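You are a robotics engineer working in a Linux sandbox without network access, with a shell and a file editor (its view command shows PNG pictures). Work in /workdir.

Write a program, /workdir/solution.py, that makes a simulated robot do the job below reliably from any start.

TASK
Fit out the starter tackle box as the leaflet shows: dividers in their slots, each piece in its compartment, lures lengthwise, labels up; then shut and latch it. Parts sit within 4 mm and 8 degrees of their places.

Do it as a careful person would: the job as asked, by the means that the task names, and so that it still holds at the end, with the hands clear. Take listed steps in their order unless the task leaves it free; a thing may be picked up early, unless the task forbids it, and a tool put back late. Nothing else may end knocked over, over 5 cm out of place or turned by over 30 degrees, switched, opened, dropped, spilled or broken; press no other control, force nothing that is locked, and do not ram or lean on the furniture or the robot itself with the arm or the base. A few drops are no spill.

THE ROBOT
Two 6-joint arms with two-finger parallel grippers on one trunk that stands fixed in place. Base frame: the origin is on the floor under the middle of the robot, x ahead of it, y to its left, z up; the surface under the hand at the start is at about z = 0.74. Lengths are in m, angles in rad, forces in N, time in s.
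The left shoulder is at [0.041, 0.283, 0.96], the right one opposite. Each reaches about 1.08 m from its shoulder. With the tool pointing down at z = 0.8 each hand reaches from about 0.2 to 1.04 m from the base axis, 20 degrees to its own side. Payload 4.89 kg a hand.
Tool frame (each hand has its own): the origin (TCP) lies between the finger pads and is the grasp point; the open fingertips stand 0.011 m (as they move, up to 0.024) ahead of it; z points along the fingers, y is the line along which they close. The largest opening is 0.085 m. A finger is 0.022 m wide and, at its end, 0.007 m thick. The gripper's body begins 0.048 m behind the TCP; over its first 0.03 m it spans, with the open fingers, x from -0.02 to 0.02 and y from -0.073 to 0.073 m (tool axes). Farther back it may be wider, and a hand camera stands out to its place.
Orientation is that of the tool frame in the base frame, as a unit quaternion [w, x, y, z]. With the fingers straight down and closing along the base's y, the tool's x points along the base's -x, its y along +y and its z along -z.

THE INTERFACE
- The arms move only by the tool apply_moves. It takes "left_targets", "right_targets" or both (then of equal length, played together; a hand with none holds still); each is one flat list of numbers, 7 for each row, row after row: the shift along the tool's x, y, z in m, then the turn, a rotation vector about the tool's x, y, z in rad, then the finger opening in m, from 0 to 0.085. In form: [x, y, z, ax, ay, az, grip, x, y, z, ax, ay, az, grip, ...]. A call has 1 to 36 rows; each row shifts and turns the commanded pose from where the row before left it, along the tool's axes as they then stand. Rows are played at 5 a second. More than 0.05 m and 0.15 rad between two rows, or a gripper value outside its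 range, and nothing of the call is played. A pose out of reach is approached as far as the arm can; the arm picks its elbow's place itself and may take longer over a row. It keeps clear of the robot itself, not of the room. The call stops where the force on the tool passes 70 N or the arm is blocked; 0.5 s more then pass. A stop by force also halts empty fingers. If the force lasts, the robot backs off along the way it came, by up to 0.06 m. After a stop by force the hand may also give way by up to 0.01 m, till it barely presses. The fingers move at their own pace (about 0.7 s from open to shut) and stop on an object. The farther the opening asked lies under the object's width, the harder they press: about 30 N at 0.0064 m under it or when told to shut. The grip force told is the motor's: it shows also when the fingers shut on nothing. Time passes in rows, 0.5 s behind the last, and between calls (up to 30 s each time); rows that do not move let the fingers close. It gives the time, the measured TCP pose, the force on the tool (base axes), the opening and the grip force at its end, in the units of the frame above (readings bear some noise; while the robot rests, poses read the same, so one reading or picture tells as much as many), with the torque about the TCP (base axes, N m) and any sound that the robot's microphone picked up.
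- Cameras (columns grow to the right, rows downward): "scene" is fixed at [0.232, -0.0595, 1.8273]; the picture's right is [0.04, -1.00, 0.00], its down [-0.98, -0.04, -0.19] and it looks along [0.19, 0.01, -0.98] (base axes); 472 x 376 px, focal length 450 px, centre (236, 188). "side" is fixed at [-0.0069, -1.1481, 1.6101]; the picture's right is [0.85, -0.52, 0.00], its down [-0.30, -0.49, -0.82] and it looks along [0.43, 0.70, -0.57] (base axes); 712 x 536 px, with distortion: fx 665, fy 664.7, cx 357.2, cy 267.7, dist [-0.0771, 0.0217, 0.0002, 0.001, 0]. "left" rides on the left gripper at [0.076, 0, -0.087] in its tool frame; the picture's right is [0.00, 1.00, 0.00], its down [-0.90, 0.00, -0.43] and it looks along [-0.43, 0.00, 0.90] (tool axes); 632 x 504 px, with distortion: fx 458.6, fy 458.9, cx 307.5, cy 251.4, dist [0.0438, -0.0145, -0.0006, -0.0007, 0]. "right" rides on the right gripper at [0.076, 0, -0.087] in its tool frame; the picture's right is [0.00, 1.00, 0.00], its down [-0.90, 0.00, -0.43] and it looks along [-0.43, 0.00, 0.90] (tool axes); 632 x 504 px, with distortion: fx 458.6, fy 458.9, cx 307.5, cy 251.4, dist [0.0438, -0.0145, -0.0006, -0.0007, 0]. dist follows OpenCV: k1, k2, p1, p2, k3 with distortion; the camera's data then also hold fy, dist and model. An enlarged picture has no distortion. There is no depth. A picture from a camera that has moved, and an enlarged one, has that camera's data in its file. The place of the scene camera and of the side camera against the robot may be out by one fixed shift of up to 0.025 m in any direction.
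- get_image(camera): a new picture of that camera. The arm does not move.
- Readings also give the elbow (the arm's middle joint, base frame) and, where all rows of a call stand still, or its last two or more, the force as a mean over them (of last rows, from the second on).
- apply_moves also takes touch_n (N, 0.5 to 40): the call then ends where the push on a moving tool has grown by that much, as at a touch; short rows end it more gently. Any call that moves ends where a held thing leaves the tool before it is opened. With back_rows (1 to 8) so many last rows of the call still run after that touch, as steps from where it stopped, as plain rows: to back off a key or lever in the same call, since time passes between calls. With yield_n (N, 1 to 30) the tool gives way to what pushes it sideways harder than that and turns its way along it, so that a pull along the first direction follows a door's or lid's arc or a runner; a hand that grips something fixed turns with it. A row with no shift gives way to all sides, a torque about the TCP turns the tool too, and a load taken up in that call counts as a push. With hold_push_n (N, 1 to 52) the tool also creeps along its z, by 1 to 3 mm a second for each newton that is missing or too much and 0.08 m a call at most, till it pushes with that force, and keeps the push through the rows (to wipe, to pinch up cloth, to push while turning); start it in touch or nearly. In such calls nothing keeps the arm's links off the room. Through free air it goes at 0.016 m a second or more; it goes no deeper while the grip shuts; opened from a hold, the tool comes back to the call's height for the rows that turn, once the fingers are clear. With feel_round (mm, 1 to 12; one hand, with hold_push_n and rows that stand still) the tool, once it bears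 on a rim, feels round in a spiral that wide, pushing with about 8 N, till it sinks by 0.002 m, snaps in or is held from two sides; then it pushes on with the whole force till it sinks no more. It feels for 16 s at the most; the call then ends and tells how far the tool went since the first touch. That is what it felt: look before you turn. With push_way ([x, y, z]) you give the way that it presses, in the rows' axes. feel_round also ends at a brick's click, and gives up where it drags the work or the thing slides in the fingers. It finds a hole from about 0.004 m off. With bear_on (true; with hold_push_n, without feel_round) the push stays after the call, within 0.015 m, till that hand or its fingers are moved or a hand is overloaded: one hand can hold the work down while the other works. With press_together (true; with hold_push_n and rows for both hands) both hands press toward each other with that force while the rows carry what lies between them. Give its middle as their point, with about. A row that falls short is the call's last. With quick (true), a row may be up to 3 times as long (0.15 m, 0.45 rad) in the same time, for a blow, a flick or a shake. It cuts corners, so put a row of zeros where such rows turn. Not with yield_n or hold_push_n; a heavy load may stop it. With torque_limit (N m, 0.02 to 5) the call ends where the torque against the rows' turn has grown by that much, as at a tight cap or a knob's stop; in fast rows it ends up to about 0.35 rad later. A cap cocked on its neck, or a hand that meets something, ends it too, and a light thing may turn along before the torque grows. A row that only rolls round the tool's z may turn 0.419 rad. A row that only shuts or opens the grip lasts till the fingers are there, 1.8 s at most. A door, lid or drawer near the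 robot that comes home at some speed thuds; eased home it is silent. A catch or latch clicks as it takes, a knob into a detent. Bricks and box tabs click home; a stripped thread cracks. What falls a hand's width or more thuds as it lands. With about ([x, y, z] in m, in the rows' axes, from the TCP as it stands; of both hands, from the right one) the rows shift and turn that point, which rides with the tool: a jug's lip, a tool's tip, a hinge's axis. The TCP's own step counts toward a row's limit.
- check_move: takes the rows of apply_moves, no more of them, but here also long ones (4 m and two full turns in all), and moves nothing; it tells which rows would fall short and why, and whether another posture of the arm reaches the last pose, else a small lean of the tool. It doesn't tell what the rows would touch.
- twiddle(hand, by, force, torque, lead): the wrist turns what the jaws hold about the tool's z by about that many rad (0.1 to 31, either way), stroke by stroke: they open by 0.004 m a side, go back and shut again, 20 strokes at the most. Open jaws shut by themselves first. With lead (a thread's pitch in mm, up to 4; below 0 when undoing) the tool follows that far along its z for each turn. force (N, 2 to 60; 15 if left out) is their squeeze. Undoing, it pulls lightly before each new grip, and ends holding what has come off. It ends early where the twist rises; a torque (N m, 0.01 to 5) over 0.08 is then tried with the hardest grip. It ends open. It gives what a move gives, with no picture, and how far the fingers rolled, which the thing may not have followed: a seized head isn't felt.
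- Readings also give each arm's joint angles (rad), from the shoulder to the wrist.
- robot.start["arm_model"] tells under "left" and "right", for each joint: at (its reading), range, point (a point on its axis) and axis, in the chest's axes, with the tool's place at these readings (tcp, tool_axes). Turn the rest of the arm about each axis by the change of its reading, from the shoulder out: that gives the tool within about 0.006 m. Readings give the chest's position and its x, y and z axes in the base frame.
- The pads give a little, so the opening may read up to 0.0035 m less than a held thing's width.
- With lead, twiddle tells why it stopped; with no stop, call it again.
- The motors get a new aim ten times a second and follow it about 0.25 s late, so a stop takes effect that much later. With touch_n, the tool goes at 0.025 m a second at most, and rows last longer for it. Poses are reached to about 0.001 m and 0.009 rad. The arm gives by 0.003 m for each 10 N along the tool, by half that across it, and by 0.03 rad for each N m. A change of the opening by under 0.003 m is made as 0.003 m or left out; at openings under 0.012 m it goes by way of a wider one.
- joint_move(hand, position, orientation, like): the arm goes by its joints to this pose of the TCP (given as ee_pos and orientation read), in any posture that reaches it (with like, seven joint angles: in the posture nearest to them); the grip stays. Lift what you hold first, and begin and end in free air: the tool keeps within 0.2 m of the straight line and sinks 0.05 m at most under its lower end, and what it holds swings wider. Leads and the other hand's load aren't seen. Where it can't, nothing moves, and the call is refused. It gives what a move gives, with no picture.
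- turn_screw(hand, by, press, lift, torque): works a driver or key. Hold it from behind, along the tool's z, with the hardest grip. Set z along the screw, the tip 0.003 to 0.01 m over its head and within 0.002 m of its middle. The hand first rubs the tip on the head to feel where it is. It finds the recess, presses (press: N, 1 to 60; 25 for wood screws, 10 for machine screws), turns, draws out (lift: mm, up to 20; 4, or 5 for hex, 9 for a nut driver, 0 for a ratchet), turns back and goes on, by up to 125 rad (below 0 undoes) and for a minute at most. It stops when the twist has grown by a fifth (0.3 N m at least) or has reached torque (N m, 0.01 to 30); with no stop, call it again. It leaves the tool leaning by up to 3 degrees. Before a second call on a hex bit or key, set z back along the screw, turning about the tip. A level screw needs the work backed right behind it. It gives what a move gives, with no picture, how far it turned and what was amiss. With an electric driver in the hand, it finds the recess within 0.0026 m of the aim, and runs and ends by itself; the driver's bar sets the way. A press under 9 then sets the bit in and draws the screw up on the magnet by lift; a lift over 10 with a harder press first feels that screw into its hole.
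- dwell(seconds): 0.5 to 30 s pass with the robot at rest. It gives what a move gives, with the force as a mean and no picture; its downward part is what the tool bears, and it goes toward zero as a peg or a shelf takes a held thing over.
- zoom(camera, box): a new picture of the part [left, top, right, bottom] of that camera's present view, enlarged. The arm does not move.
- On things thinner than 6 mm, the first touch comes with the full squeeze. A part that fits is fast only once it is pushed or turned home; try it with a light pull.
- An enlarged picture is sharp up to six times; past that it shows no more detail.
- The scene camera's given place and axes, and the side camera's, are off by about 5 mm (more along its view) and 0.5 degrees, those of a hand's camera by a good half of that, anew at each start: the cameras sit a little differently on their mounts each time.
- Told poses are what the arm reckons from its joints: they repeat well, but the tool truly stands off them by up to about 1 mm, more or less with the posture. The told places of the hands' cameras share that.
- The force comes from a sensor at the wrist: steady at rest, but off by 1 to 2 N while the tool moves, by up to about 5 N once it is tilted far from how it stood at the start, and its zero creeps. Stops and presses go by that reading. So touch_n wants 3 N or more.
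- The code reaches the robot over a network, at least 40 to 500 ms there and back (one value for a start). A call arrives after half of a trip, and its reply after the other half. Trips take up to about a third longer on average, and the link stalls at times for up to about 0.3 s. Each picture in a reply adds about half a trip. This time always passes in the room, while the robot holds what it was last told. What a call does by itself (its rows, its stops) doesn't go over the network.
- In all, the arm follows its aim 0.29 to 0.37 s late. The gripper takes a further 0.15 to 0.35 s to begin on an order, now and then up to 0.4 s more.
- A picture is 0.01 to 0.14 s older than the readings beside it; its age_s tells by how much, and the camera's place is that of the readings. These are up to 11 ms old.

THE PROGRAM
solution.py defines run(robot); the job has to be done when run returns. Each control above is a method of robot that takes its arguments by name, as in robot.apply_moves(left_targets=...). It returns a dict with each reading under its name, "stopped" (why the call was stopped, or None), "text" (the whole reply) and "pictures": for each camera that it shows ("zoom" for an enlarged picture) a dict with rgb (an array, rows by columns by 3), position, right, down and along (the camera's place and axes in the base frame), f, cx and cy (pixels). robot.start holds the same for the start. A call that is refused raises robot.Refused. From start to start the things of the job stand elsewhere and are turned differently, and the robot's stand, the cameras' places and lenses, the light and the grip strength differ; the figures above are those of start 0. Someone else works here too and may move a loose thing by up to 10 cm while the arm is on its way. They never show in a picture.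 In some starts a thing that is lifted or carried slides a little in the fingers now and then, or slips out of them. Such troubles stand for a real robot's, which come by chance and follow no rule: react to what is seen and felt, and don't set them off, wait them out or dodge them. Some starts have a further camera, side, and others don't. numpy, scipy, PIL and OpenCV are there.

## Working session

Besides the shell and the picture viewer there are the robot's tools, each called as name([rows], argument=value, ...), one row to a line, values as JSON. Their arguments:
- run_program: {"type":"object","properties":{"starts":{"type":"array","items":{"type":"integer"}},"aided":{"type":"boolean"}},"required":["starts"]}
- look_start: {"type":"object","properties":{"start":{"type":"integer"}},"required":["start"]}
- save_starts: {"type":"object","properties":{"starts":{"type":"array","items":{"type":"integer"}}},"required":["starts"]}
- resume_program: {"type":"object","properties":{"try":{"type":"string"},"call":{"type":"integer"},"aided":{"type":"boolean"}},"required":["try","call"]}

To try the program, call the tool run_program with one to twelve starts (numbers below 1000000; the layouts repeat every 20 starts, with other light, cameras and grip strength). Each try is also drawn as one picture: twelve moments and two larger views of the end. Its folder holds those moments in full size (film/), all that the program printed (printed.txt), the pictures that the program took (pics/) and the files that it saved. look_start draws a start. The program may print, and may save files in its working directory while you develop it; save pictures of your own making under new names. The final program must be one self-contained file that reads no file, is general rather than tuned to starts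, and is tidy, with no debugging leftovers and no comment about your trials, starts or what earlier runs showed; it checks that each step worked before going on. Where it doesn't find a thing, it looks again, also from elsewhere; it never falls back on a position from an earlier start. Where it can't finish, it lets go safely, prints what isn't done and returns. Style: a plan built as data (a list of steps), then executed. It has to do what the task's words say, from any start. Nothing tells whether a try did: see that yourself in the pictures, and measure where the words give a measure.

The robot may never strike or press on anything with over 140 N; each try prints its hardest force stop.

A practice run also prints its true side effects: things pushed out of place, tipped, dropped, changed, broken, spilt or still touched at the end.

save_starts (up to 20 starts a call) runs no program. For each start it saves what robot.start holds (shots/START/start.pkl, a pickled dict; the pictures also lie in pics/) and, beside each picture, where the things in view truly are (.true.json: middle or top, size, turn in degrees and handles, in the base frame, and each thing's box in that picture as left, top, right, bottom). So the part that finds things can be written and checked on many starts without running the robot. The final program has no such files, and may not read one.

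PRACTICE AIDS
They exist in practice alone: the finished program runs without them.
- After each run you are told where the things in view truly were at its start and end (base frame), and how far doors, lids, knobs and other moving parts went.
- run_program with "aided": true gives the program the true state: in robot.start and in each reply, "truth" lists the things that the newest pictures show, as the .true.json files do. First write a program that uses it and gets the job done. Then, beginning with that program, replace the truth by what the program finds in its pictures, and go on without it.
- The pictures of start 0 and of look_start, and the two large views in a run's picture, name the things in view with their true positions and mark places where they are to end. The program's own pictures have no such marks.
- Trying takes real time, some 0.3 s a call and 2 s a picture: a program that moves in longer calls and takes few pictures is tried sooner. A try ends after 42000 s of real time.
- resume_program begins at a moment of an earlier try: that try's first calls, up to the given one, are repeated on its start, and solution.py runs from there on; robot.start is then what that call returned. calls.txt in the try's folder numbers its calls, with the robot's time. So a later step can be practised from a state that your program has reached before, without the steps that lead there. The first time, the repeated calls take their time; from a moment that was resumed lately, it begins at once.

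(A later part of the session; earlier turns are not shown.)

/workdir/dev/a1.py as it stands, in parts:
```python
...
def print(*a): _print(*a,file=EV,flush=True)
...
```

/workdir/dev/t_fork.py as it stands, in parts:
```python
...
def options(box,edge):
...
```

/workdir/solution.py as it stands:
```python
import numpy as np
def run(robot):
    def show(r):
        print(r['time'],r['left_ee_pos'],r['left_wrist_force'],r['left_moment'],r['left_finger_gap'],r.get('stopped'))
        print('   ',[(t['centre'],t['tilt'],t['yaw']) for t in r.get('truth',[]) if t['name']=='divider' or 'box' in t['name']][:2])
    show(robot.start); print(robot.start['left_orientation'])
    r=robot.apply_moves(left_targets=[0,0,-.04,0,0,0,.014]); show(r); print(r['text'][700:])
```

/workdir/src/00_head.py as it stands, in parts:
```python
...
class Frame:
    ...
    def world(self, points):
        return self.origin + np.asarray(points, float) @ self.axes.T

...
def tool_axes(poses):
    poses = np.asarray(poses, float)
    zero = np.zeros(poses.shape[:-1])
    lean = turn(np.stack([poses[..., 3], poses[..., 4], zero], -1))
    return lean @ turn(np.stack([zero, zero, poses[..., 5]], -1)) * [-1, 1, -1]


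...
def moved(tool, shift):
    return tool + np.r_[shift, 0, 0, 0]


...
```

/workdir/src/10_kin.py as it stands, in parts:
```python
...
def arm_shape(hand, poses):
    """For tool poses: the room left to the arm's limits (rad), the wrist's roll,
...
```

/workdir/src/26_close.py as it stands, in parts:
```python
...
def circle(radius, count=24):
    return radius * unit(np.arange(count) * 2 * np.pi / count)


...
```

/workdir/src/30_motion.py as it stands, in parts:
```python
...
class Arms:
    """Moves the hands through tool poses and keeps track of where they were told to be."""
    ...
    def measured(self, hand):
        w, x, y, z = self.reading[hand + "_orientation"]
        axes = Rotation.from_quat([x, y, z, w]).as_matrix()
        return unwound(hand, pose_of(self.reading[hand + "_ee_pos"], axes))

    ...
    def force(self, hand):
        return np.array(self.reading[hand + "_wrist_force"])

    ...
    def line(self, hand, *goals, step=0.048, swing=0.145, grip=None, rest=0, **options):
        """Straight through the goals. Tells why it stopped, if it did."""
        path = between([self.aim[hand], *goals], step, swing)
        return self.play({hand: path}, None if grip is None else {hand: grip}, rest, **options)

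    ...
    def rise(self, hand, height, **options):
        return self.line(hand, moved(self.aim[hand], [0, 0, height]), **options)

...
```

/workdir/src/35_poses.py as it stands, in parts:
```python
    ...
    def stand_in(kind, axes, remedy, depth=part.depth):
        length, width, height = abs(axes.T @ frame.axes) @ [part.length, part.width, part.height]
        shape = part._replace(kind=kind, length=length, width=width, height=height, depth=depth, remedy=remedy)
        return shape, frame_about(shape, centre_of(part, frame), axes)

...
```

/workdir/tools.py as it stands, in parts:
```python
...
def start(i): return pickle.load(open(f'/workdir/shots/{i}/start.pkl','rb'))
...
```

resume_program(try="038_start256", call=73, aided=true)

```text
start 256: the program ran to its end; ended at 146 s after 1 calls; force stops 1, the hardest at 70 N; side effects: none; picture: runs/039_start256/film.png
truly, at the start (base frame, m): starter tackle box middle [0.557, -0.078, 0.76], turned 35.0 degrees; divider middle [0.581, 0.28, 0.762], turned -88.0 degrees; divider middle [0.582, 0.246, 0.762], turned -88.0 degrees; divider middle [0.583, 0.212, 0.762], turned -88.0 degrees; divider middle [0.584, 0.178, 0.762], turned -88.0 degrees; divider middle [0.585, 0.144, 0.762], turned -88.0 degrees; divider middle [0.586, 0.11, 0.762], turned -88.0 degrees; leader spool middle [0.411, 0.185, 0.749], turned -48.0 degrees; popper middle [0.663, -0.389, 0.749], turned 103.0 degrees; split shot tin middle [0.424, 0.277, 0.75], turned 1.0 degrees; bead jar middle [0.348, 0.351, 0.754], turned 150.0 degrees; bobber middle [0.439, -0.287, 0.756], turned 16.0 degrees; crankbait middle [0.355, -0.224, 0.748], turned -133.0 degrees; crankbait middle [0.479, -0.385, 0.748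], turned -65.0 degrees; cannonball sinker middle [0.33, -0.155, 0.753], turned -155.0 degrees; hook tin middle [0.73, 0.235, 0.75], turned 39.0 degrees
truly, at the end (base frame, m): starter tackle box middle [0.557, -0.077, 0.76], turned 35.0 degrees; divider middle [0.477, -0.06, 0.761], turned -145.0 degrees; divider middle [0.582, 0.246, 0.762], turned -88.0 degrees; divider middle [0.583, 0.212, 0.762], turned -88.0 degrees; divider middle [0.584, 0.178, 0.762], turned -88.0 degrees; divider middle [0.585, 0.144, 0.762], turned -88.0 degrees; divider middle [0.586, 0.11, 0.762], turned -88.0 degrees; leader spool middle [0.411, 0.185, 0.749], turned -48.0 degrees; popper middle [0.663, -0.389, 0.749], turned 103.0 degrees; split shot tin middle [0.424, 0.277, 0.75], turned 1.0 degrees; bead jar middle [0.348, 0.351, 0.754], turned 150.0 degrees; bobber middle [0.439, -0.287, 0.756], turned 16.0 degrees; crankbait middle [0.355, -0.224, 0.748], turned -133.0 degrees; crankbait middle [0.479, -0.385, 0.748], turned -65.0 degrees; cannonball sinker middle [0.33, -0.155, 0.753], turned -155.0 degrees; hook tin middle [0.73, 0.235, 0.75], turned 39.0 degrees
144.8 [0.4701, -0.0642, 0.8025] [-0.7, -0.6, 1.5] [0.01, -0.17, 0.01] 0.014 stopped in row 4 (left hand): the force on the tool changed by as much as was asked; the commanded pose now lies on the row's line, as far along as the tool got
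    [([0.557, -0.077, 0.76], 0, 35.0), ([0.477, -0.059, 0.761], 0, -145.0)]
[-0.001, 0.461, 0.887, 0.002]
145.7 [0.4696, -0.0636, 0.8029] [0.0, 0.0, -0.3] [0.0, 0.0, 0.01] 0.014 stopped in row 1 (left hand): the force on the tool passed its limit at 70 N (the readings are from after the stop); the commanded pose is now the measured one
    [([0.557, -0.077, 0.76], 0, 35.0), ([0.477, -0.06, 0.761], 0, -145.0)]
tion: [0.0001, 0.0001, 0.9599]
chest axes: [[1.0, 0.0, 0.0], [0.0, 1.0, 0.0], [0.0, 0.0, 1.0]]
stops so far: 1, the hardest at 70 N
stopped in row 1 (left hand): the force on the tool passed its limit at 70 N (the readings are from after the stop); the commanded pose is now the measured one
```

```bash
cd /workdir && cat runs/039_start256/printed.txt | cut -c1-700
```

```text
144.8 [0.4701, -0.0642, 0.8025] [-0.7, -0.6, 1.5] [0.01, -0.17, 0.01] 0.014 stopped in row 4 (left hand): the force on the tool changed by as much as was asked; the commanded pose now lies on the row's line, as far along as the tool got
    [([0.557, -0.077, 0.76], 0, 35.0), ([0.477, -0.059, 0.761], 0, -145.0)]
[-0.001, 0.461, 0.887, 0.002]
145.7 [0.4696, -0.0636, 0.8029] [0.0, 0.0, -0.3] [0.0, 0.0, 0.01] 0.014 stopped in row 1 (left hand): the force on the tool passed its limit at 70 N (the readings are from after the stop); the commanded pose is now the measured one
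    [([0.557, -0.077, 0.76], 0, 35.0), ([0.477, -0.06, 0.761], 0, -145.0)]
tion: [0.0001, 0.0001, 0.9599]
chest axes: [[1.0, 0.0, 0.0], [0.0, 1.0, 0.0], [0.0, 0.0, 1.0]]
stops so far: 1, the hardest at 70 N
stopped in row 1 (left hand): the force on the tool passed its limit at 70 N (the readings are from after the stop); the commanded pose is now the measured one
```

```bash
cd /workdir && (cat src/*.py; cat <<'E'

def run(robot):
    np.set_printoptions(precision=2,suppress=True)
    arms=Arms(robot); h='left'; top=arms.aim[h].copy(); ax=tool_axes(top); z=0.8025
    def touch(tool,tag):
        tool=np.r_[tool[:2],z,tool[3:]]
        arms.line(h,moved(tool,[0,0,.003]),step=.02,rest=1)
        a=arms.line(h,moved(tool,[0,0,-.005]),step=.001,touch_n=3); f=arms.force(h); m=np.array(arms.reading[h+'_moment']); zz=arms.measured(h)[2]-z
        b=arms.rise(h,.012)
        print(tag,'%.1f'%(zz*1e3),'F %.1f M %.2f'%(np.linalg.norm(f),np.linalg.norm(m)),'SPIKE' if 'limit' in str(a)+str(b) else '')
        if b: arms.rise(h,.012)
    for d in np.arange(-3,3.01,.2): touch(moved(top,ax[:,1]*d/1e3),'A %.1f'%d)
    mid=[moved(top,s*ax[:,1]*.0105) for s in(-1,1)]; D=robot.start['truth']; c=[t for t in D if t['name']=='divider'][0]['centre']
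    mid=min(mid,key=lambda p:np.linalg.norm(p[:2]-c[:2])); mid[5]+=np.pi/2*(1 if arm_shape(h,np.array([mid+[0,0,0,0,0,1.57]]))[0][0]>0 else -1)
    arms.line(h,mid)
    for d in np.arange(-3,3.01,.2): touch(moved(mid,ax[:,1]*d/1e3),'B %.1f'%d)
E
) > solution.py
```

```text
(no output)
```

resume_program(try="038_start256", call=71, aided=true)

```text
start 256: the program ran to its end; ended at 414 s after 187 calls; force stops 0; side effects: none; picture: runs/040_start256/film.png
truly, at the start (base frame, m): starter tackle box middle [0.557, -0.078, 0.76], turned 35.0 degrees; divider middle [0.581, 0.28, 0.762], turned -88.0 degrees; divider middle [0.582, 0.246, 0.762], turned -88.0 degrees; divider middle [0.583, 0.212, 0.762], turned -88.0 degrees; divider middle [0.584, 0.178, 0.762], turned -88.0 degrees; divider middle [0.585, 0.144, 0.762], turned -88.0 degrees; divider middle [0.586, 0.11, 0.762], turned -88.0 degrees; leader spool middle [0.411, 0.185, 0.749], turned -48.0 degrees; popper middle [0.663, -0.389, 0.749], turned 103.0 degrees; split shot tin middle [0.424, 0.277, 0.75], turned 1.0 degrees; bead jar middle [0.348, 0.351, 0.754], turned 150.0 degrees; bobber middle [0.439, -0.287, 0.756], turned 16.0 degrees; crankbait middle [0.355, -0.224, 0.748], turned -133.0 degrees; crankbait middle [0.479, -0.385, 0.748], turned -65.0 degrees; cannonball sinker middle [0.33, -0.155, 0.753], turned -155.0 degrees; hook tin middle [0.73, 0.235, 0.75], turned 39.0 degrees
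truly, at the end (base frame, m): starter tackle box middle [0.559, -0.08, 0.76], turned 35.0 degrees; divider middle [0.479, -0.063, 0.761], turned -145.0 degrees; divider middle [0.582, 0.246, 0.762], turned -88.0 degrees; divider middle [0.583, 0.212, 0.762], turned -88.0 degrees; divider middle [0.584, 0.178, 0.762], turned -88.0 degrees; divider middle [0.585, 0.144, 0.762], turned -88.0 degrees; divider middle [0.586, 0.11, 0.762], turned -88.0 degrees; leader spool middle [0.411, 0.185, 0.749], turned -48.0 degrees; popper middle [0.663, -0.389, 0.749], turned 103.0 degrees; split shot tin middle [0.424, 0.277, 0.75], turned 1.0 degrees; bead jar middle [0.348, 0.351, 0.754], turned 150.0 degrees; bobber middle [0.439, -0.287, 0.756], turned 16.0 degrees; crankbait middle [0.355, -0.224, 0.748], turned -133.0 degrees; crankbait middle [0.479, -0.385, 0.748], turned -65.0 degrees; cannonball sinker middle [0.33, -0.155, 0.753], turned -155.0 degrees; hook tin middle [0.73, 0.235, 0.75], turned 39.0 degrees
A -3.0 0.0 F 1.1 M 0.03 
A -2.8 0.3 F 1.4 M 0.01 
A -2.6 0.2 F 0.6 M 0.04 
A -2.4 0.2 F 1.4 M 0.02 
A -2.2 0.2 F 1.2 M 0.04 
A -2.0 0.5 F 0.4 M 0.02 
A -1.8 0.0 F 0.9 M 0.04 
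A -1.6 0.0 F 0.7 M 0.03 
A -1.4 0.0 F 1.3 M 0.05 
A -1.2 0.1 F 1.2 M 0.02 
A -1.0 0.3 F 1.3 M 0.04 
A -0.8 0.0 F 0.7 M 0.06 
A -0.6 -0.1 F 1.4 M 0.02 
A -0.4 0.2 F 1.0 M 0.05 
A -0.2 0.2 F 1.2 M 0.03 
A 0.0 0.1 F 1.2 M 0.08 
A 0.2 0.1 F 0.6 M 0.02 
A 0.4 -0.1 F 0.9 M 0.04 
A 0.6 0.0 F 0.9 M 0.02 
A 0.8 0.2 F 1.3 M 0.02 
A 1.0 -0.1 F 1.4 M 0.11 
A 1.2 0.2 F 0.9 M 0.07 
A 1.4 0.0 F 1.0 M 0.06 
A 1.6 0.0 F 1.0 M 0.02 
A 1.8 -0.2 F 0.5 M 0.02 
A 2.0 -0.1 F 0.3 M 0.05 
A 2.2 -5.5 F 0.5 M 0.02 
A 2.4 -5.4 F 0.9 M 0.04 
A 2.6 -4.7 F 0.3 M 0.03 
A 2.8 -4.7 F 0.4 M 0.05 
A 3.0 -4.7 F 0.5 M 0.02 
B -3.0 0.0 F 1.3 M 0.08 
B -2.8 0.1 F 1.3 M 0.09 
B -2.6 0.3 F 1.4 M 0.08 
B -2.4 0.1 F 1.6 M 0.01 
B -2.2 0.0 F 1.1 M 0.03 
B -2.0 0.1 F 1.1 M 0.06 
B -1.8 -0.1 F 1.4 M 0.04 
B -1.6 0.1 F 1.0 M 0.02 
B -1.4 0.2 F 1.4 M 0.09 
B -1.2 0.2 F 1.5 M 0.06 
B -1.0 0.1 F 1.2 M 0.07 
B -0.8 0.1 F 1.3 M 0.08 
B -0.6 0.1 F 1.4 M 0.06 
B -0.4 0.1 F 1.0 M 0.03 
B -0.2 0.1 F 1.3 M 0.08 
B 0.0 -0.1 F 1.1 M 0.07 
B 0.2 0.3 F 1.3 M 0.06 
B 0.4 0.3 F 1.0 M 0.05 
B 0.6 0.0 F 1.2 M 0.01 
B 0.8 0.0 F 0.7 M 0.02 
B 1.0 0.1 F 1.1 M 0.07 
B 1.2 0.1 F 1.2 M 0.09 
B 1.4 0.3 F 0.7 M 0.07 
B 1.6 -0.1 F 0.7 M 0.00 
B 1.8 0.2 F 1.1 M 0.08 
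B 2.0 -0.1 F 1.0 M 0.03 
B 2.2 0.1 F 1.0 M 0.05 
B 2.4 0.1 F 1.0 M 0.02 
B 2.6 0.1 F 1.0 M 0.04 
B 2.8 0.1 F 1.5 M 0.11 
B 3.0 0.0 F 1.3 M 0.02
```

```bash
cd /workdir && cat runs/040_start256/printed.txt | paste - - - - | cut -c1-200
```

```text
A -3.0 0.0 F 1.1 M 0.03 	A -2.8 0.3 F 1.4 M 0.01 	A -2.6 0.2 F 0.6 M 0.04 	A -2.4 0.2 F 1.4 M 0.02 
A -2.2 0.2 F 1.2 M 0.04 	A -2.0 0.5 F 0.4 M 0.02 	A -1.8 0.0 F 0.9 M 0.04 	A -1.6 0.0 F 0.7 M 0.03 
A -1.4 0.0 F 1.3 M 0.05 	A -1.2 0.1 F 1.2 M 0.02 	A -1.0 0.3 F 1.3 M 0.04 	A -0.8 0.0 F 0.7 M 0.06 
A -0.6 -0.1 F 1.4 M 0.02 	A -0.4 0.2 F 1.0 M 0.05 	A -0.2 0.2 F 1.2 M 0.03 	A 0.0 0.1 F 1.2 M 0.08 
A 0.2 0.1 F 0.6 M 0.02 	A 0.4 -0.1 F 0.9 M 0.04 	A 0.6 0.0 F 0.9 M 0.02 	A 0.8 0.2 F 1.3 M 0.02 
A 1.0 -0.1 F 1.4 M 0.11 	A 1.2 0.2 F 0.9 M 0.07 	A 1.4 0.0 F 1.0 M 0.06 	A 1.6 0.0 F 1.0 M 0.02 
A 1.8 -0.2 F 0.5 M 0.02 	A 2.0 -0.1 F 0.3 M 0.05 	A 2.2 -5.5 F 0.5 M 0.02 	A 2.4 -5.4 F 0.9 M 0.04 
A 2.6 -4.7 F 0.3 M 0.03 	A 2.8 -4.7 F 0.4 M 0.05 	A 3.0 -4.7 F 0.5 M 0.02 	B -3.0 0.0 F 1.3 M 0.08 
B -2.8 0.1 F 1.3 M 0.09 	B -2.6 0.3 F 1.4 M 0.08 	B -2.4 0.1 F 1.6 M 0.01 	B -2.2 0.0 F 1.1 M 0.03 
B -2.0 0.1 F 1.1 M 0.06 	B -1.8 -0.1 F 1.4 M 0.04 	B -1.6 0.1 F 1.0 M 0.02 	B -1.4 0.2 F 1.4 M 0.09 
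B -1.2 0.2 F 1.5 M 0.06 	B -1.0 0.1 F 1.2 M 0.07 	B -0.8 0.1 F 1.3 M 0.08 	B -0.6 0.1 F 1.4 M 0.06 
B -0.4 0.1 F 1.0 M 0.03 	B -0.2 0.1 F 1.3 M 0.08 	B 0.0 -0.1 F 1.1 M 0.07 	B 0.2 0.3 F 1.3 M 0.06 
B 0.4 0.3 F 1.0 M 0.05 	B 0.6 0.0 F 1.2 M 0.01 	B 0.8 0.0 F 0.7 M 0.02 	B 1.0 0.1 F 1.1 M 0.07 
B 1.2 0.1 F 1.2 M 0.09 	B 1.4 0.3 F 0.7 M 0.07 	B 1.6 -0.1 F 0.7 M 0.00 	B 1.8 0.2 F 1.1 M 0.08 
B 2.0 -0.1 F 1.0 M 0.03 	B 2.2 0.1 F 1.0 M 0.05 	B 2.4 0.1 F 1.0 M 0.02 	B 2.6 0.1 F 1.0 M 0.04 
B 2.8 0.1 F 1.5 M 0.11 	B 3.0 0.0 F 1.3 M 0.02 		
```

```bash
cd /workdir && ls && wc -l src/*.py && diff -r src v/src_038 && echo same && cat dev/lint.py | head -40
```

```text
dev
events.txt
pics
runs
shots
solution.py
src
start0
tools.py
v
   217 src/00_head.py
   144 src/10_kin.py
   147 src/20_picture.py
   139 src/22_box.py
   101 src/24_survey.py
   236 src/26_close.py
   179 src/28_fallen.py
   151 src/30_motion.py
   169 src/35_poses.py
   347 src/40_bench.py
   123 src/42_lid.py
   294 src/44_job.py
   237 src/46_job.py
    55 src/50_plan.py
  2539 total
same
import ast,glob,re,builtins,symtable
s=''.join(open(f).read() for f in sorted(glob.glob('/workdir/src/*.py'))); t=ast.parse(s)
defs=set()
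for n in ast.walk(t):
    if isinstance(n,(ast.FunctionDef,ast.ClassDef)): defs.add(n.name)
for n in t.body:
    if isinstance(n,ast.Assign):
        for x in ast.walk(n):
            if isinstance(x,ast.Name) and isinstance(x.ctx,ast.Store): defs.add(x.id)
print('unused',[d for d in defs if len(re.findall(r'\b%s\b'%d,s))<2 and not d.startswith('__')])
g={}; exec(s,g)
def walk(tb):
    for y in tb.get_symbols():
        if tb.get_name()!='top' and y.is_global() and y.is_referenced() and y.get_name() not in g and not hasattr(builtins,y.get_name()): print('undefined',y.get_name(),tb.get_name())
    for c in tb.get_children(): walk(c)
walk(symtable.symtable(s,'s','exec'))
attrs=set(re.findall(r'self\.(\w+)',s)); made=defs|{x.attr for x in ast.walk(t) if isinstance(x,ast.Attribute) and isinstance(x.ctx,ast.Store)}
print('no attr',attrs-made); print('long',[i+1 for i,l in enumerate(s.split('\n')) if len(l)>120],'lines',s.count('\n'))
```

```bash
cd /workdir && cat src/46_job.py src/50_plan.py
```

```text
# ---------------------------------------------------------------- putting parts down

class Job(Picking):
    """Takes the parts to their places."""

    def over_place(self, turn_by, rise):
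        name, hand, _, lean = self.grasp[:4]
        return unwound(hand, moved(grasp_pose(PARTS[name], self.place(name), turn_by, lean), [0, 0, rise]))

    def bring_over_place(self, rise):
        """Carries the held part to over its place; gives the hand's turn against the place."""
        arms, hand = self.arms, self.grasp.hand
        self.park(other_hand(hand))
        rooms = self.release_rooms(self.grasp)
        goals = {turn_by: self.over_place(turn_by, rise) for turn_by in rooms if rooms[turn_by] > 0}
        for turn_by in sorted(goals, key=lambda key: 0.001 * abs(goals[key][5] - arms.aim[hand][5]) - rooms[key]):
            if arms.route(hand, goals[turn_by], self.blocks()):
                self.go(hand, goals[turn_by])
                self.check_box(hand)
                if np.linalg.norm(self.over_place(turn_by, rise) - arms.aim[hand]) > 0.03:
                    self.go(hand, self.over_place(turn_by, rise))
                return turn_by
        name = self.grasp.name
        self.set_aside()
        raise Trouble(f"the {hand} hand cannot take the {name} to its place")

    def thread_divider(self, turn_by):
        """Brings the held divider's foot into its slot, feeling round if it stands on the ribs."""
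        arms, hand = self.arms, self.grasp.hand
        stopped = arms.line(hand, self.over_place(turn_by, 0.023), step=0.0015, touch_n=9)
        self.check_load()
        if stopped:
            arms.feel_in(hand)

    def put(self):
        """Lowers the held part into its place and lets go once it is down."""
        arms, (name, hand, _, lean) = self.arms, self.grasp[:4]
        part = PARTS[name]
        above, drop = RIM + 0.006 - FLOOR, drop_height(part, lean)
        turn_by = self.bring_over_place(above + 0.052)
        arms.line(hand, self.over_place(turn_by, above), step=0.025, rest=2)
        self.check_load()
        if part is DIVIDER:
            self.thread_divider(turn_by)
        down = self.over_place(turn_by, drop - 0.0003)
        arms.line(hand, np.r_[arms.aim[hand][:2], down[2:]], step=0.004, touch_n=9 if part is DIVIDER else 5)
        self.check_load()
        short = (arms.measured(hand) - down)[2]
        # A divider that is well in its slot is pressed home later; pulled, it might lift the box.
        if short > (0.026 if part is DIVIDER else 0.009):
            arms.rise(hand, above - drop - short, step=0.007)
            self.set_aside()
            raise Trouble(f"the {name} does not go into its place")
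        arms.set_grip(hand, release_width(part))
        self.forget_load()
        self.fallen.discard(name)
        self.seen[name] = self.place(name)
        arms.rise(hand, max(above - drop - 0.002, 0.01), step=0.007)
        arms.rise(hand, 0.05, rest=2)

    # ------------------------------------------------------------ checking and putting right

    def touch_down(self, name, points, yaws, opening, shift=(0, 0, 0)):
        """Lowers the fingers onto a part till they touch, at the first of the points from which
        they can go on by `shift`. Gives the hand, and how far over the point it stopped."""
        blocks = self.solids(name, "table")
        for hand in self.free_hands(points[0]):
            self.park(other_hand(hand))
            for lean, point in product(LEANS, points):
                tools = [unwound(hand, fingertip_pose(point, yaw, lean)) for yaw in yaws]
                for tool in sorted(tools, key=lambda tool: abs(tool[5] - self.arms.aim[hand][5])):
                    above = moved(tool, [0, 0, max(TABLE + RIM - point[2], 0) + 0.04])
                    if (self.room(hand, np.array([above, tool, moved(tool, shift)]), blocks, opening) > 0.002
                            and self.first_clear(hand, [above], opening=opening) is not None):
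                        self.arms.set_grip(hand, opening)
                        self.go(hand, above, rest=1)
                        if not self.arms.line(hand, moved(tool, [0, 0, 0.003]), step=0.004, touch_n=3):
                            self.arms.line(hand, moved(tool, [0, 0, -0.005]), step=0.001, touch_n=3)
                        return hand, (self.arms.measured(hand) - tool)[2]
        raise Trouble(f"no fingertip can get onto the {name}")

    def press_divider(self, name):
        """Presses a divider home if it stands proud; tells whether its top is just under the rim."""
        place, opening = self.place(name), release_width(DIVIDER)
        beside = place.world([0, opening / 2 + 0.0035, DIVIDER.height])
        hand, height = self.touch_down(name, [beside], place.yaw + ALL_ROUND[::6], opening)
        if 0.002 < height < 0.028:
            before = self.arms.measured(hand)[2]
            self.arms.rise(hand, -height, step=0.002, touch_n=15)
            height += self.arms.measured(hand)[2] - before
        self.arms.rise(hand, 0.04)
        return abs(height) < 0.003

    def shows_in_slot(self, name, yaw):
        picture = self.view(self.place(name).world([0, 0, DIVIDER.height]), 0.24, 0.5, yaw=yaw)
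        self.follow_box(picture)
        return slot_error(picture, self.place(name)) < 0.0022

    def check_divider(self, name):
        """A divider is home if it feels level with the rim and, from a side, shows in its slot."""
        self.fallen.discard(name)
        hand = self.free_hands(self.box.origin)[0]
        self.check_box(hand, 0.009)
        sides = sorted(self.box.yaw + ALL_ROUND[::6], key=lambda yaw: abs(wrap(yaw - self.arms.aim[hand][5])))
        if not (self.press_divider(name) and any(self.shows_in_slot(name, yaw) for yaw in sides)):
            self.misses.append((name, "check"))
            self.lose(name, self.place(name), fallen=True)
            raise Trouble(f"the {name} does not stand in its slot")
        self.seen[name] = self.place(name)

    def misfit(self, name):
        """The shift that would bring a part to its place, and the turn that lays a lure lengthwise."""
        frame, place = self.seen[name], self.place(name)
        return np.r_[place.xy - frame.xy, 0], wrap(2 * (place.yaw - frame.yaw)) / 2 * (PARTS[name].kind == "lure")

    def near_place(self, name):
        frame, reach = self.seen[name], 0.024 if name in PIECES else 0.0025
        down = frame.level < (0.01 if name in PIECES else RIM / 2)
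        return frame.upright and down and np.linalg.norm(self.misfit(name)[0]) < reach

    def drag(self, name, shift, turn_by):
        """Draws a part along with the fingertips. A ball rolls half as far as they go, and
        soon out from under them."""
        arms, part, frame = self.arms, self.parts[name], self.seen[name]
        top, way = summit(part, frame), shift / (np.linalg.norm(shift) + 1e-9)
        if part.kind == "ball":
            shift = 1.7 * way * min(np.linalg.norm(shift), 0.008)
        else:
            shift = shift + (spin(turn_by) - np.eye(3)) @ (top - centre_of(part, frame))
        points = [top + ahead * way for ahead in (0.002, 0.005, 0.008)]
        hand, _ = self.touch_down(name, points, self.box.yaw + ALL_ROUND[::3], 0.002, shift)
        pressed = moved(arms.aim[hand], [0, 0, -0.0012])
        arms.line(hand, pressed, pressed + np.r_[shift, 0, 0, turn_by], step=0.001, swing=0.03)
        arms.rise(hand, 0.01, step=0.003)
        arms.rise(hand, 0.04)

    def make_room(self, name):
        """Draws a part away from what is close round it."""
        part, frame, blocks = self.parts[name], self.seen[name], self.solids(name, "table")
        turning = part.kind in ("lure", "divider")

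        def crowding(change):
            points = changed(part, frame, np.r_[change[:2], 0, 0, 0, change[2] * turning]).world(surface(part))
            gaps = np.array([gap_to_blocks(points, [block]) for block in blocks])
            off_table = abs(self.table[0].local(points.mean(0))[:2]) - self.table[1] + 0.06
            return np.r_[np.exp(-gaps / 0.02), 50 * np.maximum(off_table, 0), change * [4, 4, 0.1]]

        change = least_squares(crowding, np.zeros(3), x_scale=[0.01, 0.01, 0.2]).x
        if np.linalg.norm(change * [1, 1, 0.03]) < 0.003:
            raise Trouble("there is none to gain")
        self.drag(name, np.r_[change[:2], 0], change[2])
        self.forget_misses(name)
        self.lose(name, frame, fallen=True)

    def take_up(self, name):
        """Picks a part, making room round it if the fingers need that."""
        stubborn = sum(miss[0] == name for miss in self.misses) > 1
        grasp = None if stubborn else self.choose_grasp(name, (0.004, 0.0005))
        if grasp is None and self.searches[name]:
            movable = name in PIECES or not self.seen[name].upright
            if movable and self.tried(f"make room round the {name}", self.make_room, name):
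                raise Trouble(f"the {name} had to be drawn clear")
            grasp = self.choose_grasp(name, (0.0005, -0.004))
        if grasp is None:
            self.lose(name, self.seen[name])
            raise Trouble(f"no hand can take the {name} where it seems to be")
        self.pick(grasp)

    def check_piece(self, name):
        """Looks at a piece in its compartment, and brings it to the middle, or nearly so if it resists."""
        self.fallen.discard(name)
        for tolerance in (0.002, 0.0022, 0.0026, 0.003, 0.003):
            self.lose(name, self.seen[name])
            if not (self.examine(name, self.last_seen[name]) and self.near_place(name)):
                self.lose(name, self.place(name), fallen=True)
                break
            shift, turn_by = self.misfit(name)
            if np.linalg.norm(shift) < tolerance and abs(turn_by) < 0.1:
                return
            grasp = self.best_grasp(self.placing_grasps(name), 0.002) if PARTS[name].kind == "ball" else None
            if grasp:
                self.pick(grasp)
                self.put()
            else:
                self.drag(name, shift, turn_by)
            self.seen[name] = self.place(name)
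        raise Trouble(f"the {name} does not sit in its place")

    def stow(self, name):
        """Takes a part from wherever it is to its place."""
        if self.grasp is None:
            if name not in self.seen:
                self.search(name)
            if not self.near_place(name) or self.misses.count((name, "check")) > 1:
                self.take_up(name)
        if self.grasp and self.load.shape.remedy == HAND_OVER:
            self.hand_over()
        if self.grasp and self.load.shape.remedy:
            self.set_aside()
            raise Trouble(f"the {name} has to be taken up anew")
        if self.grasp:
            self.put()
        (self.check_piece if name in PIECES else self.check_divider)(name)

    # ------------------------------------------------------------ carrying out a step

    def tried(self, what, action, *arguments):
        """Runs an action; if it fails, prints why. Tells whether it worked."""
        try:
            action(*arguments)
            return True
        except Exception as trouble:
            print(f"{what}: {trouble}")
            return False

    def carry_out(self, step):
        self.check_load()
        self.lay_lid_back()
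        getattr(self, step.action)(*step.arguments)

    def attempt(self, step):
        """Carries out a step, trying again after trouble; tells whether it is done."""
        if any(self.tried(describe(step), self.carry_out, step) for _ in range(TRIES)):
            return True
        self.let_go()
        return False

    def let_go(self):
        """Lays the lid back, sets down what is held and takes the hands away."""
        self.tried("let go", self.check_load)
        self.tried("let go", self.lay_lid_back)
        if self.grasp:
            self.tried("let go", self.set_aside)
        for hand in HANDS if self.box else ():
            self.tried("let go", self.park, hand)


# ---------------------------------------------------------------- the plan

def slot(channel, number):
    return SLOTS[number], CHANNELS[channel], np.pi / 2


def compartment(channel, left, right):
    """The middle between two slots; 0 and 5 are the side walls."""
    ends = {0: WALL - BOX_HALF[0] - 0.001, **SLOTS, 5: BOX_HALF[0] - WALL + 0.001}
    return (ends[left] + ends[right]) / 2, CHANNELS[channel], 0.0


PLACES = {
    "divider 1": slot("back", 1), "divider 2": slot("back", 4),
    "divider 3": slot("middle", 1), "divider 4": slot("middle", 3),
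    "divider 5": slot("front", 2), "divider 6": slot("front", 4),
    "leader spool": compartment("back", 0, 1), "split shot tin": compartment("back", 4, 5),
    "bead jar": compartment("middle", 0, 1), "hook tin": compartment("front", 4, 5),
    "popper": compartment("back", 1, 4), "green crankbait": compartment("middle", 3, 5),
    "purple crankbait": compartment("front", 0, 2),
    "bobber": compartment("middle", 1, 3), "sinker": compartment("front", 2, 4),
}

Step = namedtuple("Step", "action arguments", defaults=[()])
TRIES, ROUNDS = 9, 2

# Stage after stage; within a stage the order is free, so a step that fails comes again later.
PLAN = [
    [Step("survey")],
    [Step("calibrate", (hand,)) for hand in HANDS],
    [Step("take_stock")],
    [Step("stow", (name,)) for name in DIVIDERS],
    [Step("stow", (name,)) for name in PLACES if name in PIECES],
    # Stowing a piece that is in its place only checks it once more.
    [Step("stow", (name,)) for name in reversed(PLACES) if name in PIECES],
    [Step("shut_lid")],
    [Step("latch")],
]


def describe(step):
    return " ".join([step.action.replace("_", " "), *step.arguments])


def run(robot):
    job = Job(robot)
    for number, steps in enumerate(PLAN):
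        for _ in range(ROUNDS):
            steps = [step for step in steps if not job.attempt(step)]
        if steps:
            undone = dict.fromkeys(map(describe, sum(PLAN[number + 1:], steps)))
            print("Not done:", ", ".join(undone))
            return
    job.let_go()
    print("The box is fitted out, shut and latched.")
```

```bash
cd /workdir && tail -60 solution.py; cat src/*.py > /tmp/all.py; for n in 344 769 1370 2052; do sed -n "$((n-3)),$((n+2))p" /tmp/all.py; echo ----; done
```

```text
PLACES = {
    "divider 1": slot("back", 1), "divider 2": slot("back", 4),
    "divider 3": slot("middle", 1), "divider 4": slot("middle", 3),
    "divider 5": slot("front", 2), "divider 6": slot("front", 4),
    "leader spool": compartment("back", 0, 1), "split shot tin": compartment("back", 4, 5),
    "bead jar": compartment("middle", 0, 1), "hook tin": compartment("front", 4, 5),
    "popper": compartment("back", 1, 4), "green crankbait": compartment("middle", 3, 5),
    "purple crankbait": compartment("front", 0, 2),
    "bobber": compartment("middle", 1, 3), "sinker": compartment("front", 2, 4),
}

Step = namedtuple("Step", "action arguments", defaults=[()])
TRIES, ROUNDS = 9, 2

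# Stage after stage; within a stage the order is free, so a step that fails comes again later.
PLAN = [
    [Step("survey")],
    [Step("calibrate", (hand,)) for hand in HANDS],
    [Step("take_stock")],
    [Step("stow", (name,)) for name in DIVIDERS],
    [Step("stow", (name,)) for name in PLACES if name in PIECES],
    # Stowing a piece that is in its place only checks it once more.
    [Step("stow", (name,)) for name in reversed(PLACES) if name in PIECES],
    [Step("shut_lid")],
    [Step("latch")],
]


def describe(step):
    return " ".join([step.action.replace("_", " "), *step.arguments])


def run(robot):
    job = Job(robot)
    for number, steps in enumerate(PLAN):
        for _ in range(ROUNDS):
            steps = [step for step in steps if not job.attempt(step)]
        if steps:
            undone = dict.fromkeys(map(describe, sum(PLAN[number + 1:], steps)))
            print("Not done:", ", ".join(undone))
            return
    job.let_go()
    print("The box is fitted out, shut and latched.")

def run(robot):
    np.set_printoptions(precision=2,suppress=True)
    arms=Arms(robot); h='left'; top=arms.aim[h].copy(); ax=tool_axes(top); z=0.8025
    def touch(tool,tag):
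        tool=np.r_[tool[:2],z,tool[3:]]
        arms.line(h,moved(tool,[0,0,.003]),step=.02,rest=1)
        a=arms.line(h,moved(tool,[0,0,-.005]),step=.001,touch_n=3); f=arms.force(h); m=np.array(arms.reading[h+'_moment']); zz=arms.measured(h)[2]-z
        b=arms.rise(h,.012)
        print(tag,'%.1f'%(zz*1e3),'F %.1f M %.2f'%(np.linalg.norm(f),np.linalg.norm(m)),'SPIKE' if 'limit' in str(a)+str(b) else '')
        if b: arms.rise(h,.012)
    for d in np.arange(-3,3.01,.2): touch(moved(top,ax[:,1]*d/1e3),'A %.1f'%d)
    mid=[moved(top,s*ax[:,1]*.0105) for s in(-1,1)]; D=robot.start['truth']; c=[t for t in D if t['name']=='divider'][0]['centre']
    mid=min(mid,key=lambda p:np.linalg.norm(p[:2]-c[:2])); mid[5]+=np.pi/2*(1 if arm_shape(h,np.array([mid+[0,0,0,0,0,1.57]]))[0][0]>0 else -1)
    arms.line(h,mid)
    for d in np.arange(-3,3.01,.2): touch(moved(mid,ax[:,1]*d/1e3),'B %.1f'%d)
    lines = (-half_v, -0.0305, 0.0305, half_v)
    walls = [([0, v], [half_u, WALL / 2]) for v in lines] + [([u, 0], [WALL / 2, half_v]) for u in (-half_u, half_u)]
    walls += [([u, v], [0.003, 0.0045]) for u, v in product(SLOTS.values(), lines)]
    return [Block("wall", box.world([*middle, RIM / 2]), box.axes, np.array([*half, RIM / 2])) for middle, half in walls]


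----
    elif part.kind == "tin":
        points = np.array([[x, y, z] for x, y in circle(half[0]) for z in (-half[2], half[2])])
    elif part.kind == "ball":
        points = half[[0, 0, 0]] * [[x, y, np.sin(up)] for up in np.linspace(-1.5, 1.5, 21) for x, y in circle(np.cos(up))]
    else:
        places, radii = np.array(LURE_BODIES[part.length]) / 1000
----
        pinches = [pinch(part.length / 2 - 0.014, 0.021), pinch(0.0, 0.034), pinch(-0.02, 0.034)]
        return [(part, frame)] * frame.upright + pinches
    if part.kind == "divider" and y[2] > 0.5:
        return [stand_in("plate", np.c_[z, x, y], HAND_OVER, 0.005), stand_in("plate", np.c_[x, -z, y], SET_ASIDE, 0.005)]
    if part.kind != "tin" or frame.upright:
        return [(part, frame)]
----
            merit = -0.02 * way - 0.12 * abs(frame.axes[2, 1])
            for hand, lean, turn_by in product(HANDS, LEANS, grasp_turns(shape)):
                placer = hand if shape.remedy == SET_ASIDE else other_hand(hand)
                options.append((merit + 0.04 * (placer in able) - 0.07 * abs(lean), Grasp(name, hand, turn_by, lean, way)))
        return options

----
```

```bash
cd /workdir && ls runs | tail -5; ls runs/040* ; tail -70 runs/040*/*/printed.txt 2>/dev/null | cut -c1-160 | tail -70; cat dev/fin.py
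```

```text
038_start257
038_start258
038_start259
039_start256
040_start256
calls.txt
film
film.png
printed.txt
solution.py
# final errors from the last logged picture with truth
exec(open('/workdir/dev/common.py').read())
for s in starts(sys.argv[1]):
    L=load(sys.argv[1],s); T={}
    for e in L[-3:]: T.update(named(e['truth']))
    if 'box' not in T: print(s,'no box'); continue
    b=tframe(T['box']); T0=named(L[0]['truth']); E={n:np.hypot(*(b.local(T[n]['centre'])[:2]-PLACES[n][:2]))*1e3 for n in PIECES if n in T}
    print(s,'box moved %.0f'%(np.linalg.norm(b.xy-tframe(T0['box']).xy)*1e3),len(E),' '.join('%s %.1f'%(n[:6],v) for n,v in sorted(E.items(),key=lambda x:-x[1])[:3]))
```

```bash
cd /workdir && cat dev/ed.py && cat > /tmp/e.py <<'EOF'
import glob
def rep(old,new):
    hits=[f for f in glob.glob('/workdir/src/*.py') if old in open(f).read()]
    assert len(hits)==1,(hits,old)
    s=open(hits[0]).read(); assert s.count(old)==1
    open(hits[0],'w').write(s.replace(old,new))
rep('''    return [Block("wall", box.world([*middle, RIM / 2]), box.axes, np.array([*half, RIM / 2])) for middle, half in walls]
''','''    return [Block("wall", box.world([*middle, RIM / 2]), box.axes, np.array([*half, RIM / 2]))
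            for middle, half in walls]
''')
rep('''        points = half[[0, 0, 0]] * [[x, y, np.sin(up)] for up in np.linspace(-1.5, 1.5, 21) for x, y in circle(np.cos(up))]
''','''        points = half[[0, 0, 0]] * [[x, y, np.sin(up)]
                                    for up in np.linspace(-1.5, 1.5, 21) for x, y in circle(np.cos(up))]
''')
rep('''        return [stand_in("plate", np.c_[z, x, y], HAND_OVER, 0.005), stand_in("plate", np.c_[x, -z, y], SET_ASIDE, 0.005)]
''','''        return [stand_in("plate", np.c_[z, x, y], HAND_OVER, 0.005),
                stand_in("plate", np.c_[x, -z, y], SET_ASIDE, 0.005)]
''')
rep('''                options.append((merit + 0.04 * (placer in able) - 0.07 * abs(lean), Grasp(name, hand, turn_by, lean, way)))
''','''                grasp = Grasp(name, hand, turn_by, lean, way)
                options.append((merit + 0.04 * (placer in able) - 0.07 * abs(lean), grasp))
''')
EOF
python3 /tmp/e.py && python3 dev/lint.py && cat src/*.py > solution.py && cp -r src v/src_041 && grep -n "open(\|truth\|pickle\|np.load\|imread\|imwrite\|import " solution.py
```

```text
def sub(path,old,new,count=1):
    p='/workdir/src/'+path if not path.startswith('/') else path; s=open(p).read()
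    assert s.count(old)>=1,(path,old[:60])
    assert count!=1 or s.count(old)==1,('many',path,old[:60])
    open(p,'w').write(s.replace(old,new))
def cut(path,start,end,new):
    p='/workdir/src/'+path if not path.startswith('/') else path; s=open(p).read()
    a=s.index(start); b=s.index(end,a+1) if end else len(s)
    open(p,'w').write(s[:a]+new+s[b:])
unused []
no attr set()
long [] lines 2543
9:from collections import Counter, namedtuple
10:from itertools import cycle, product
12:import cv2
13:import numpy as np
14:from scipy import ndimage
15:from scipy.optimize import least_squares
16:from scipy.spatial.transform import Rotation
```

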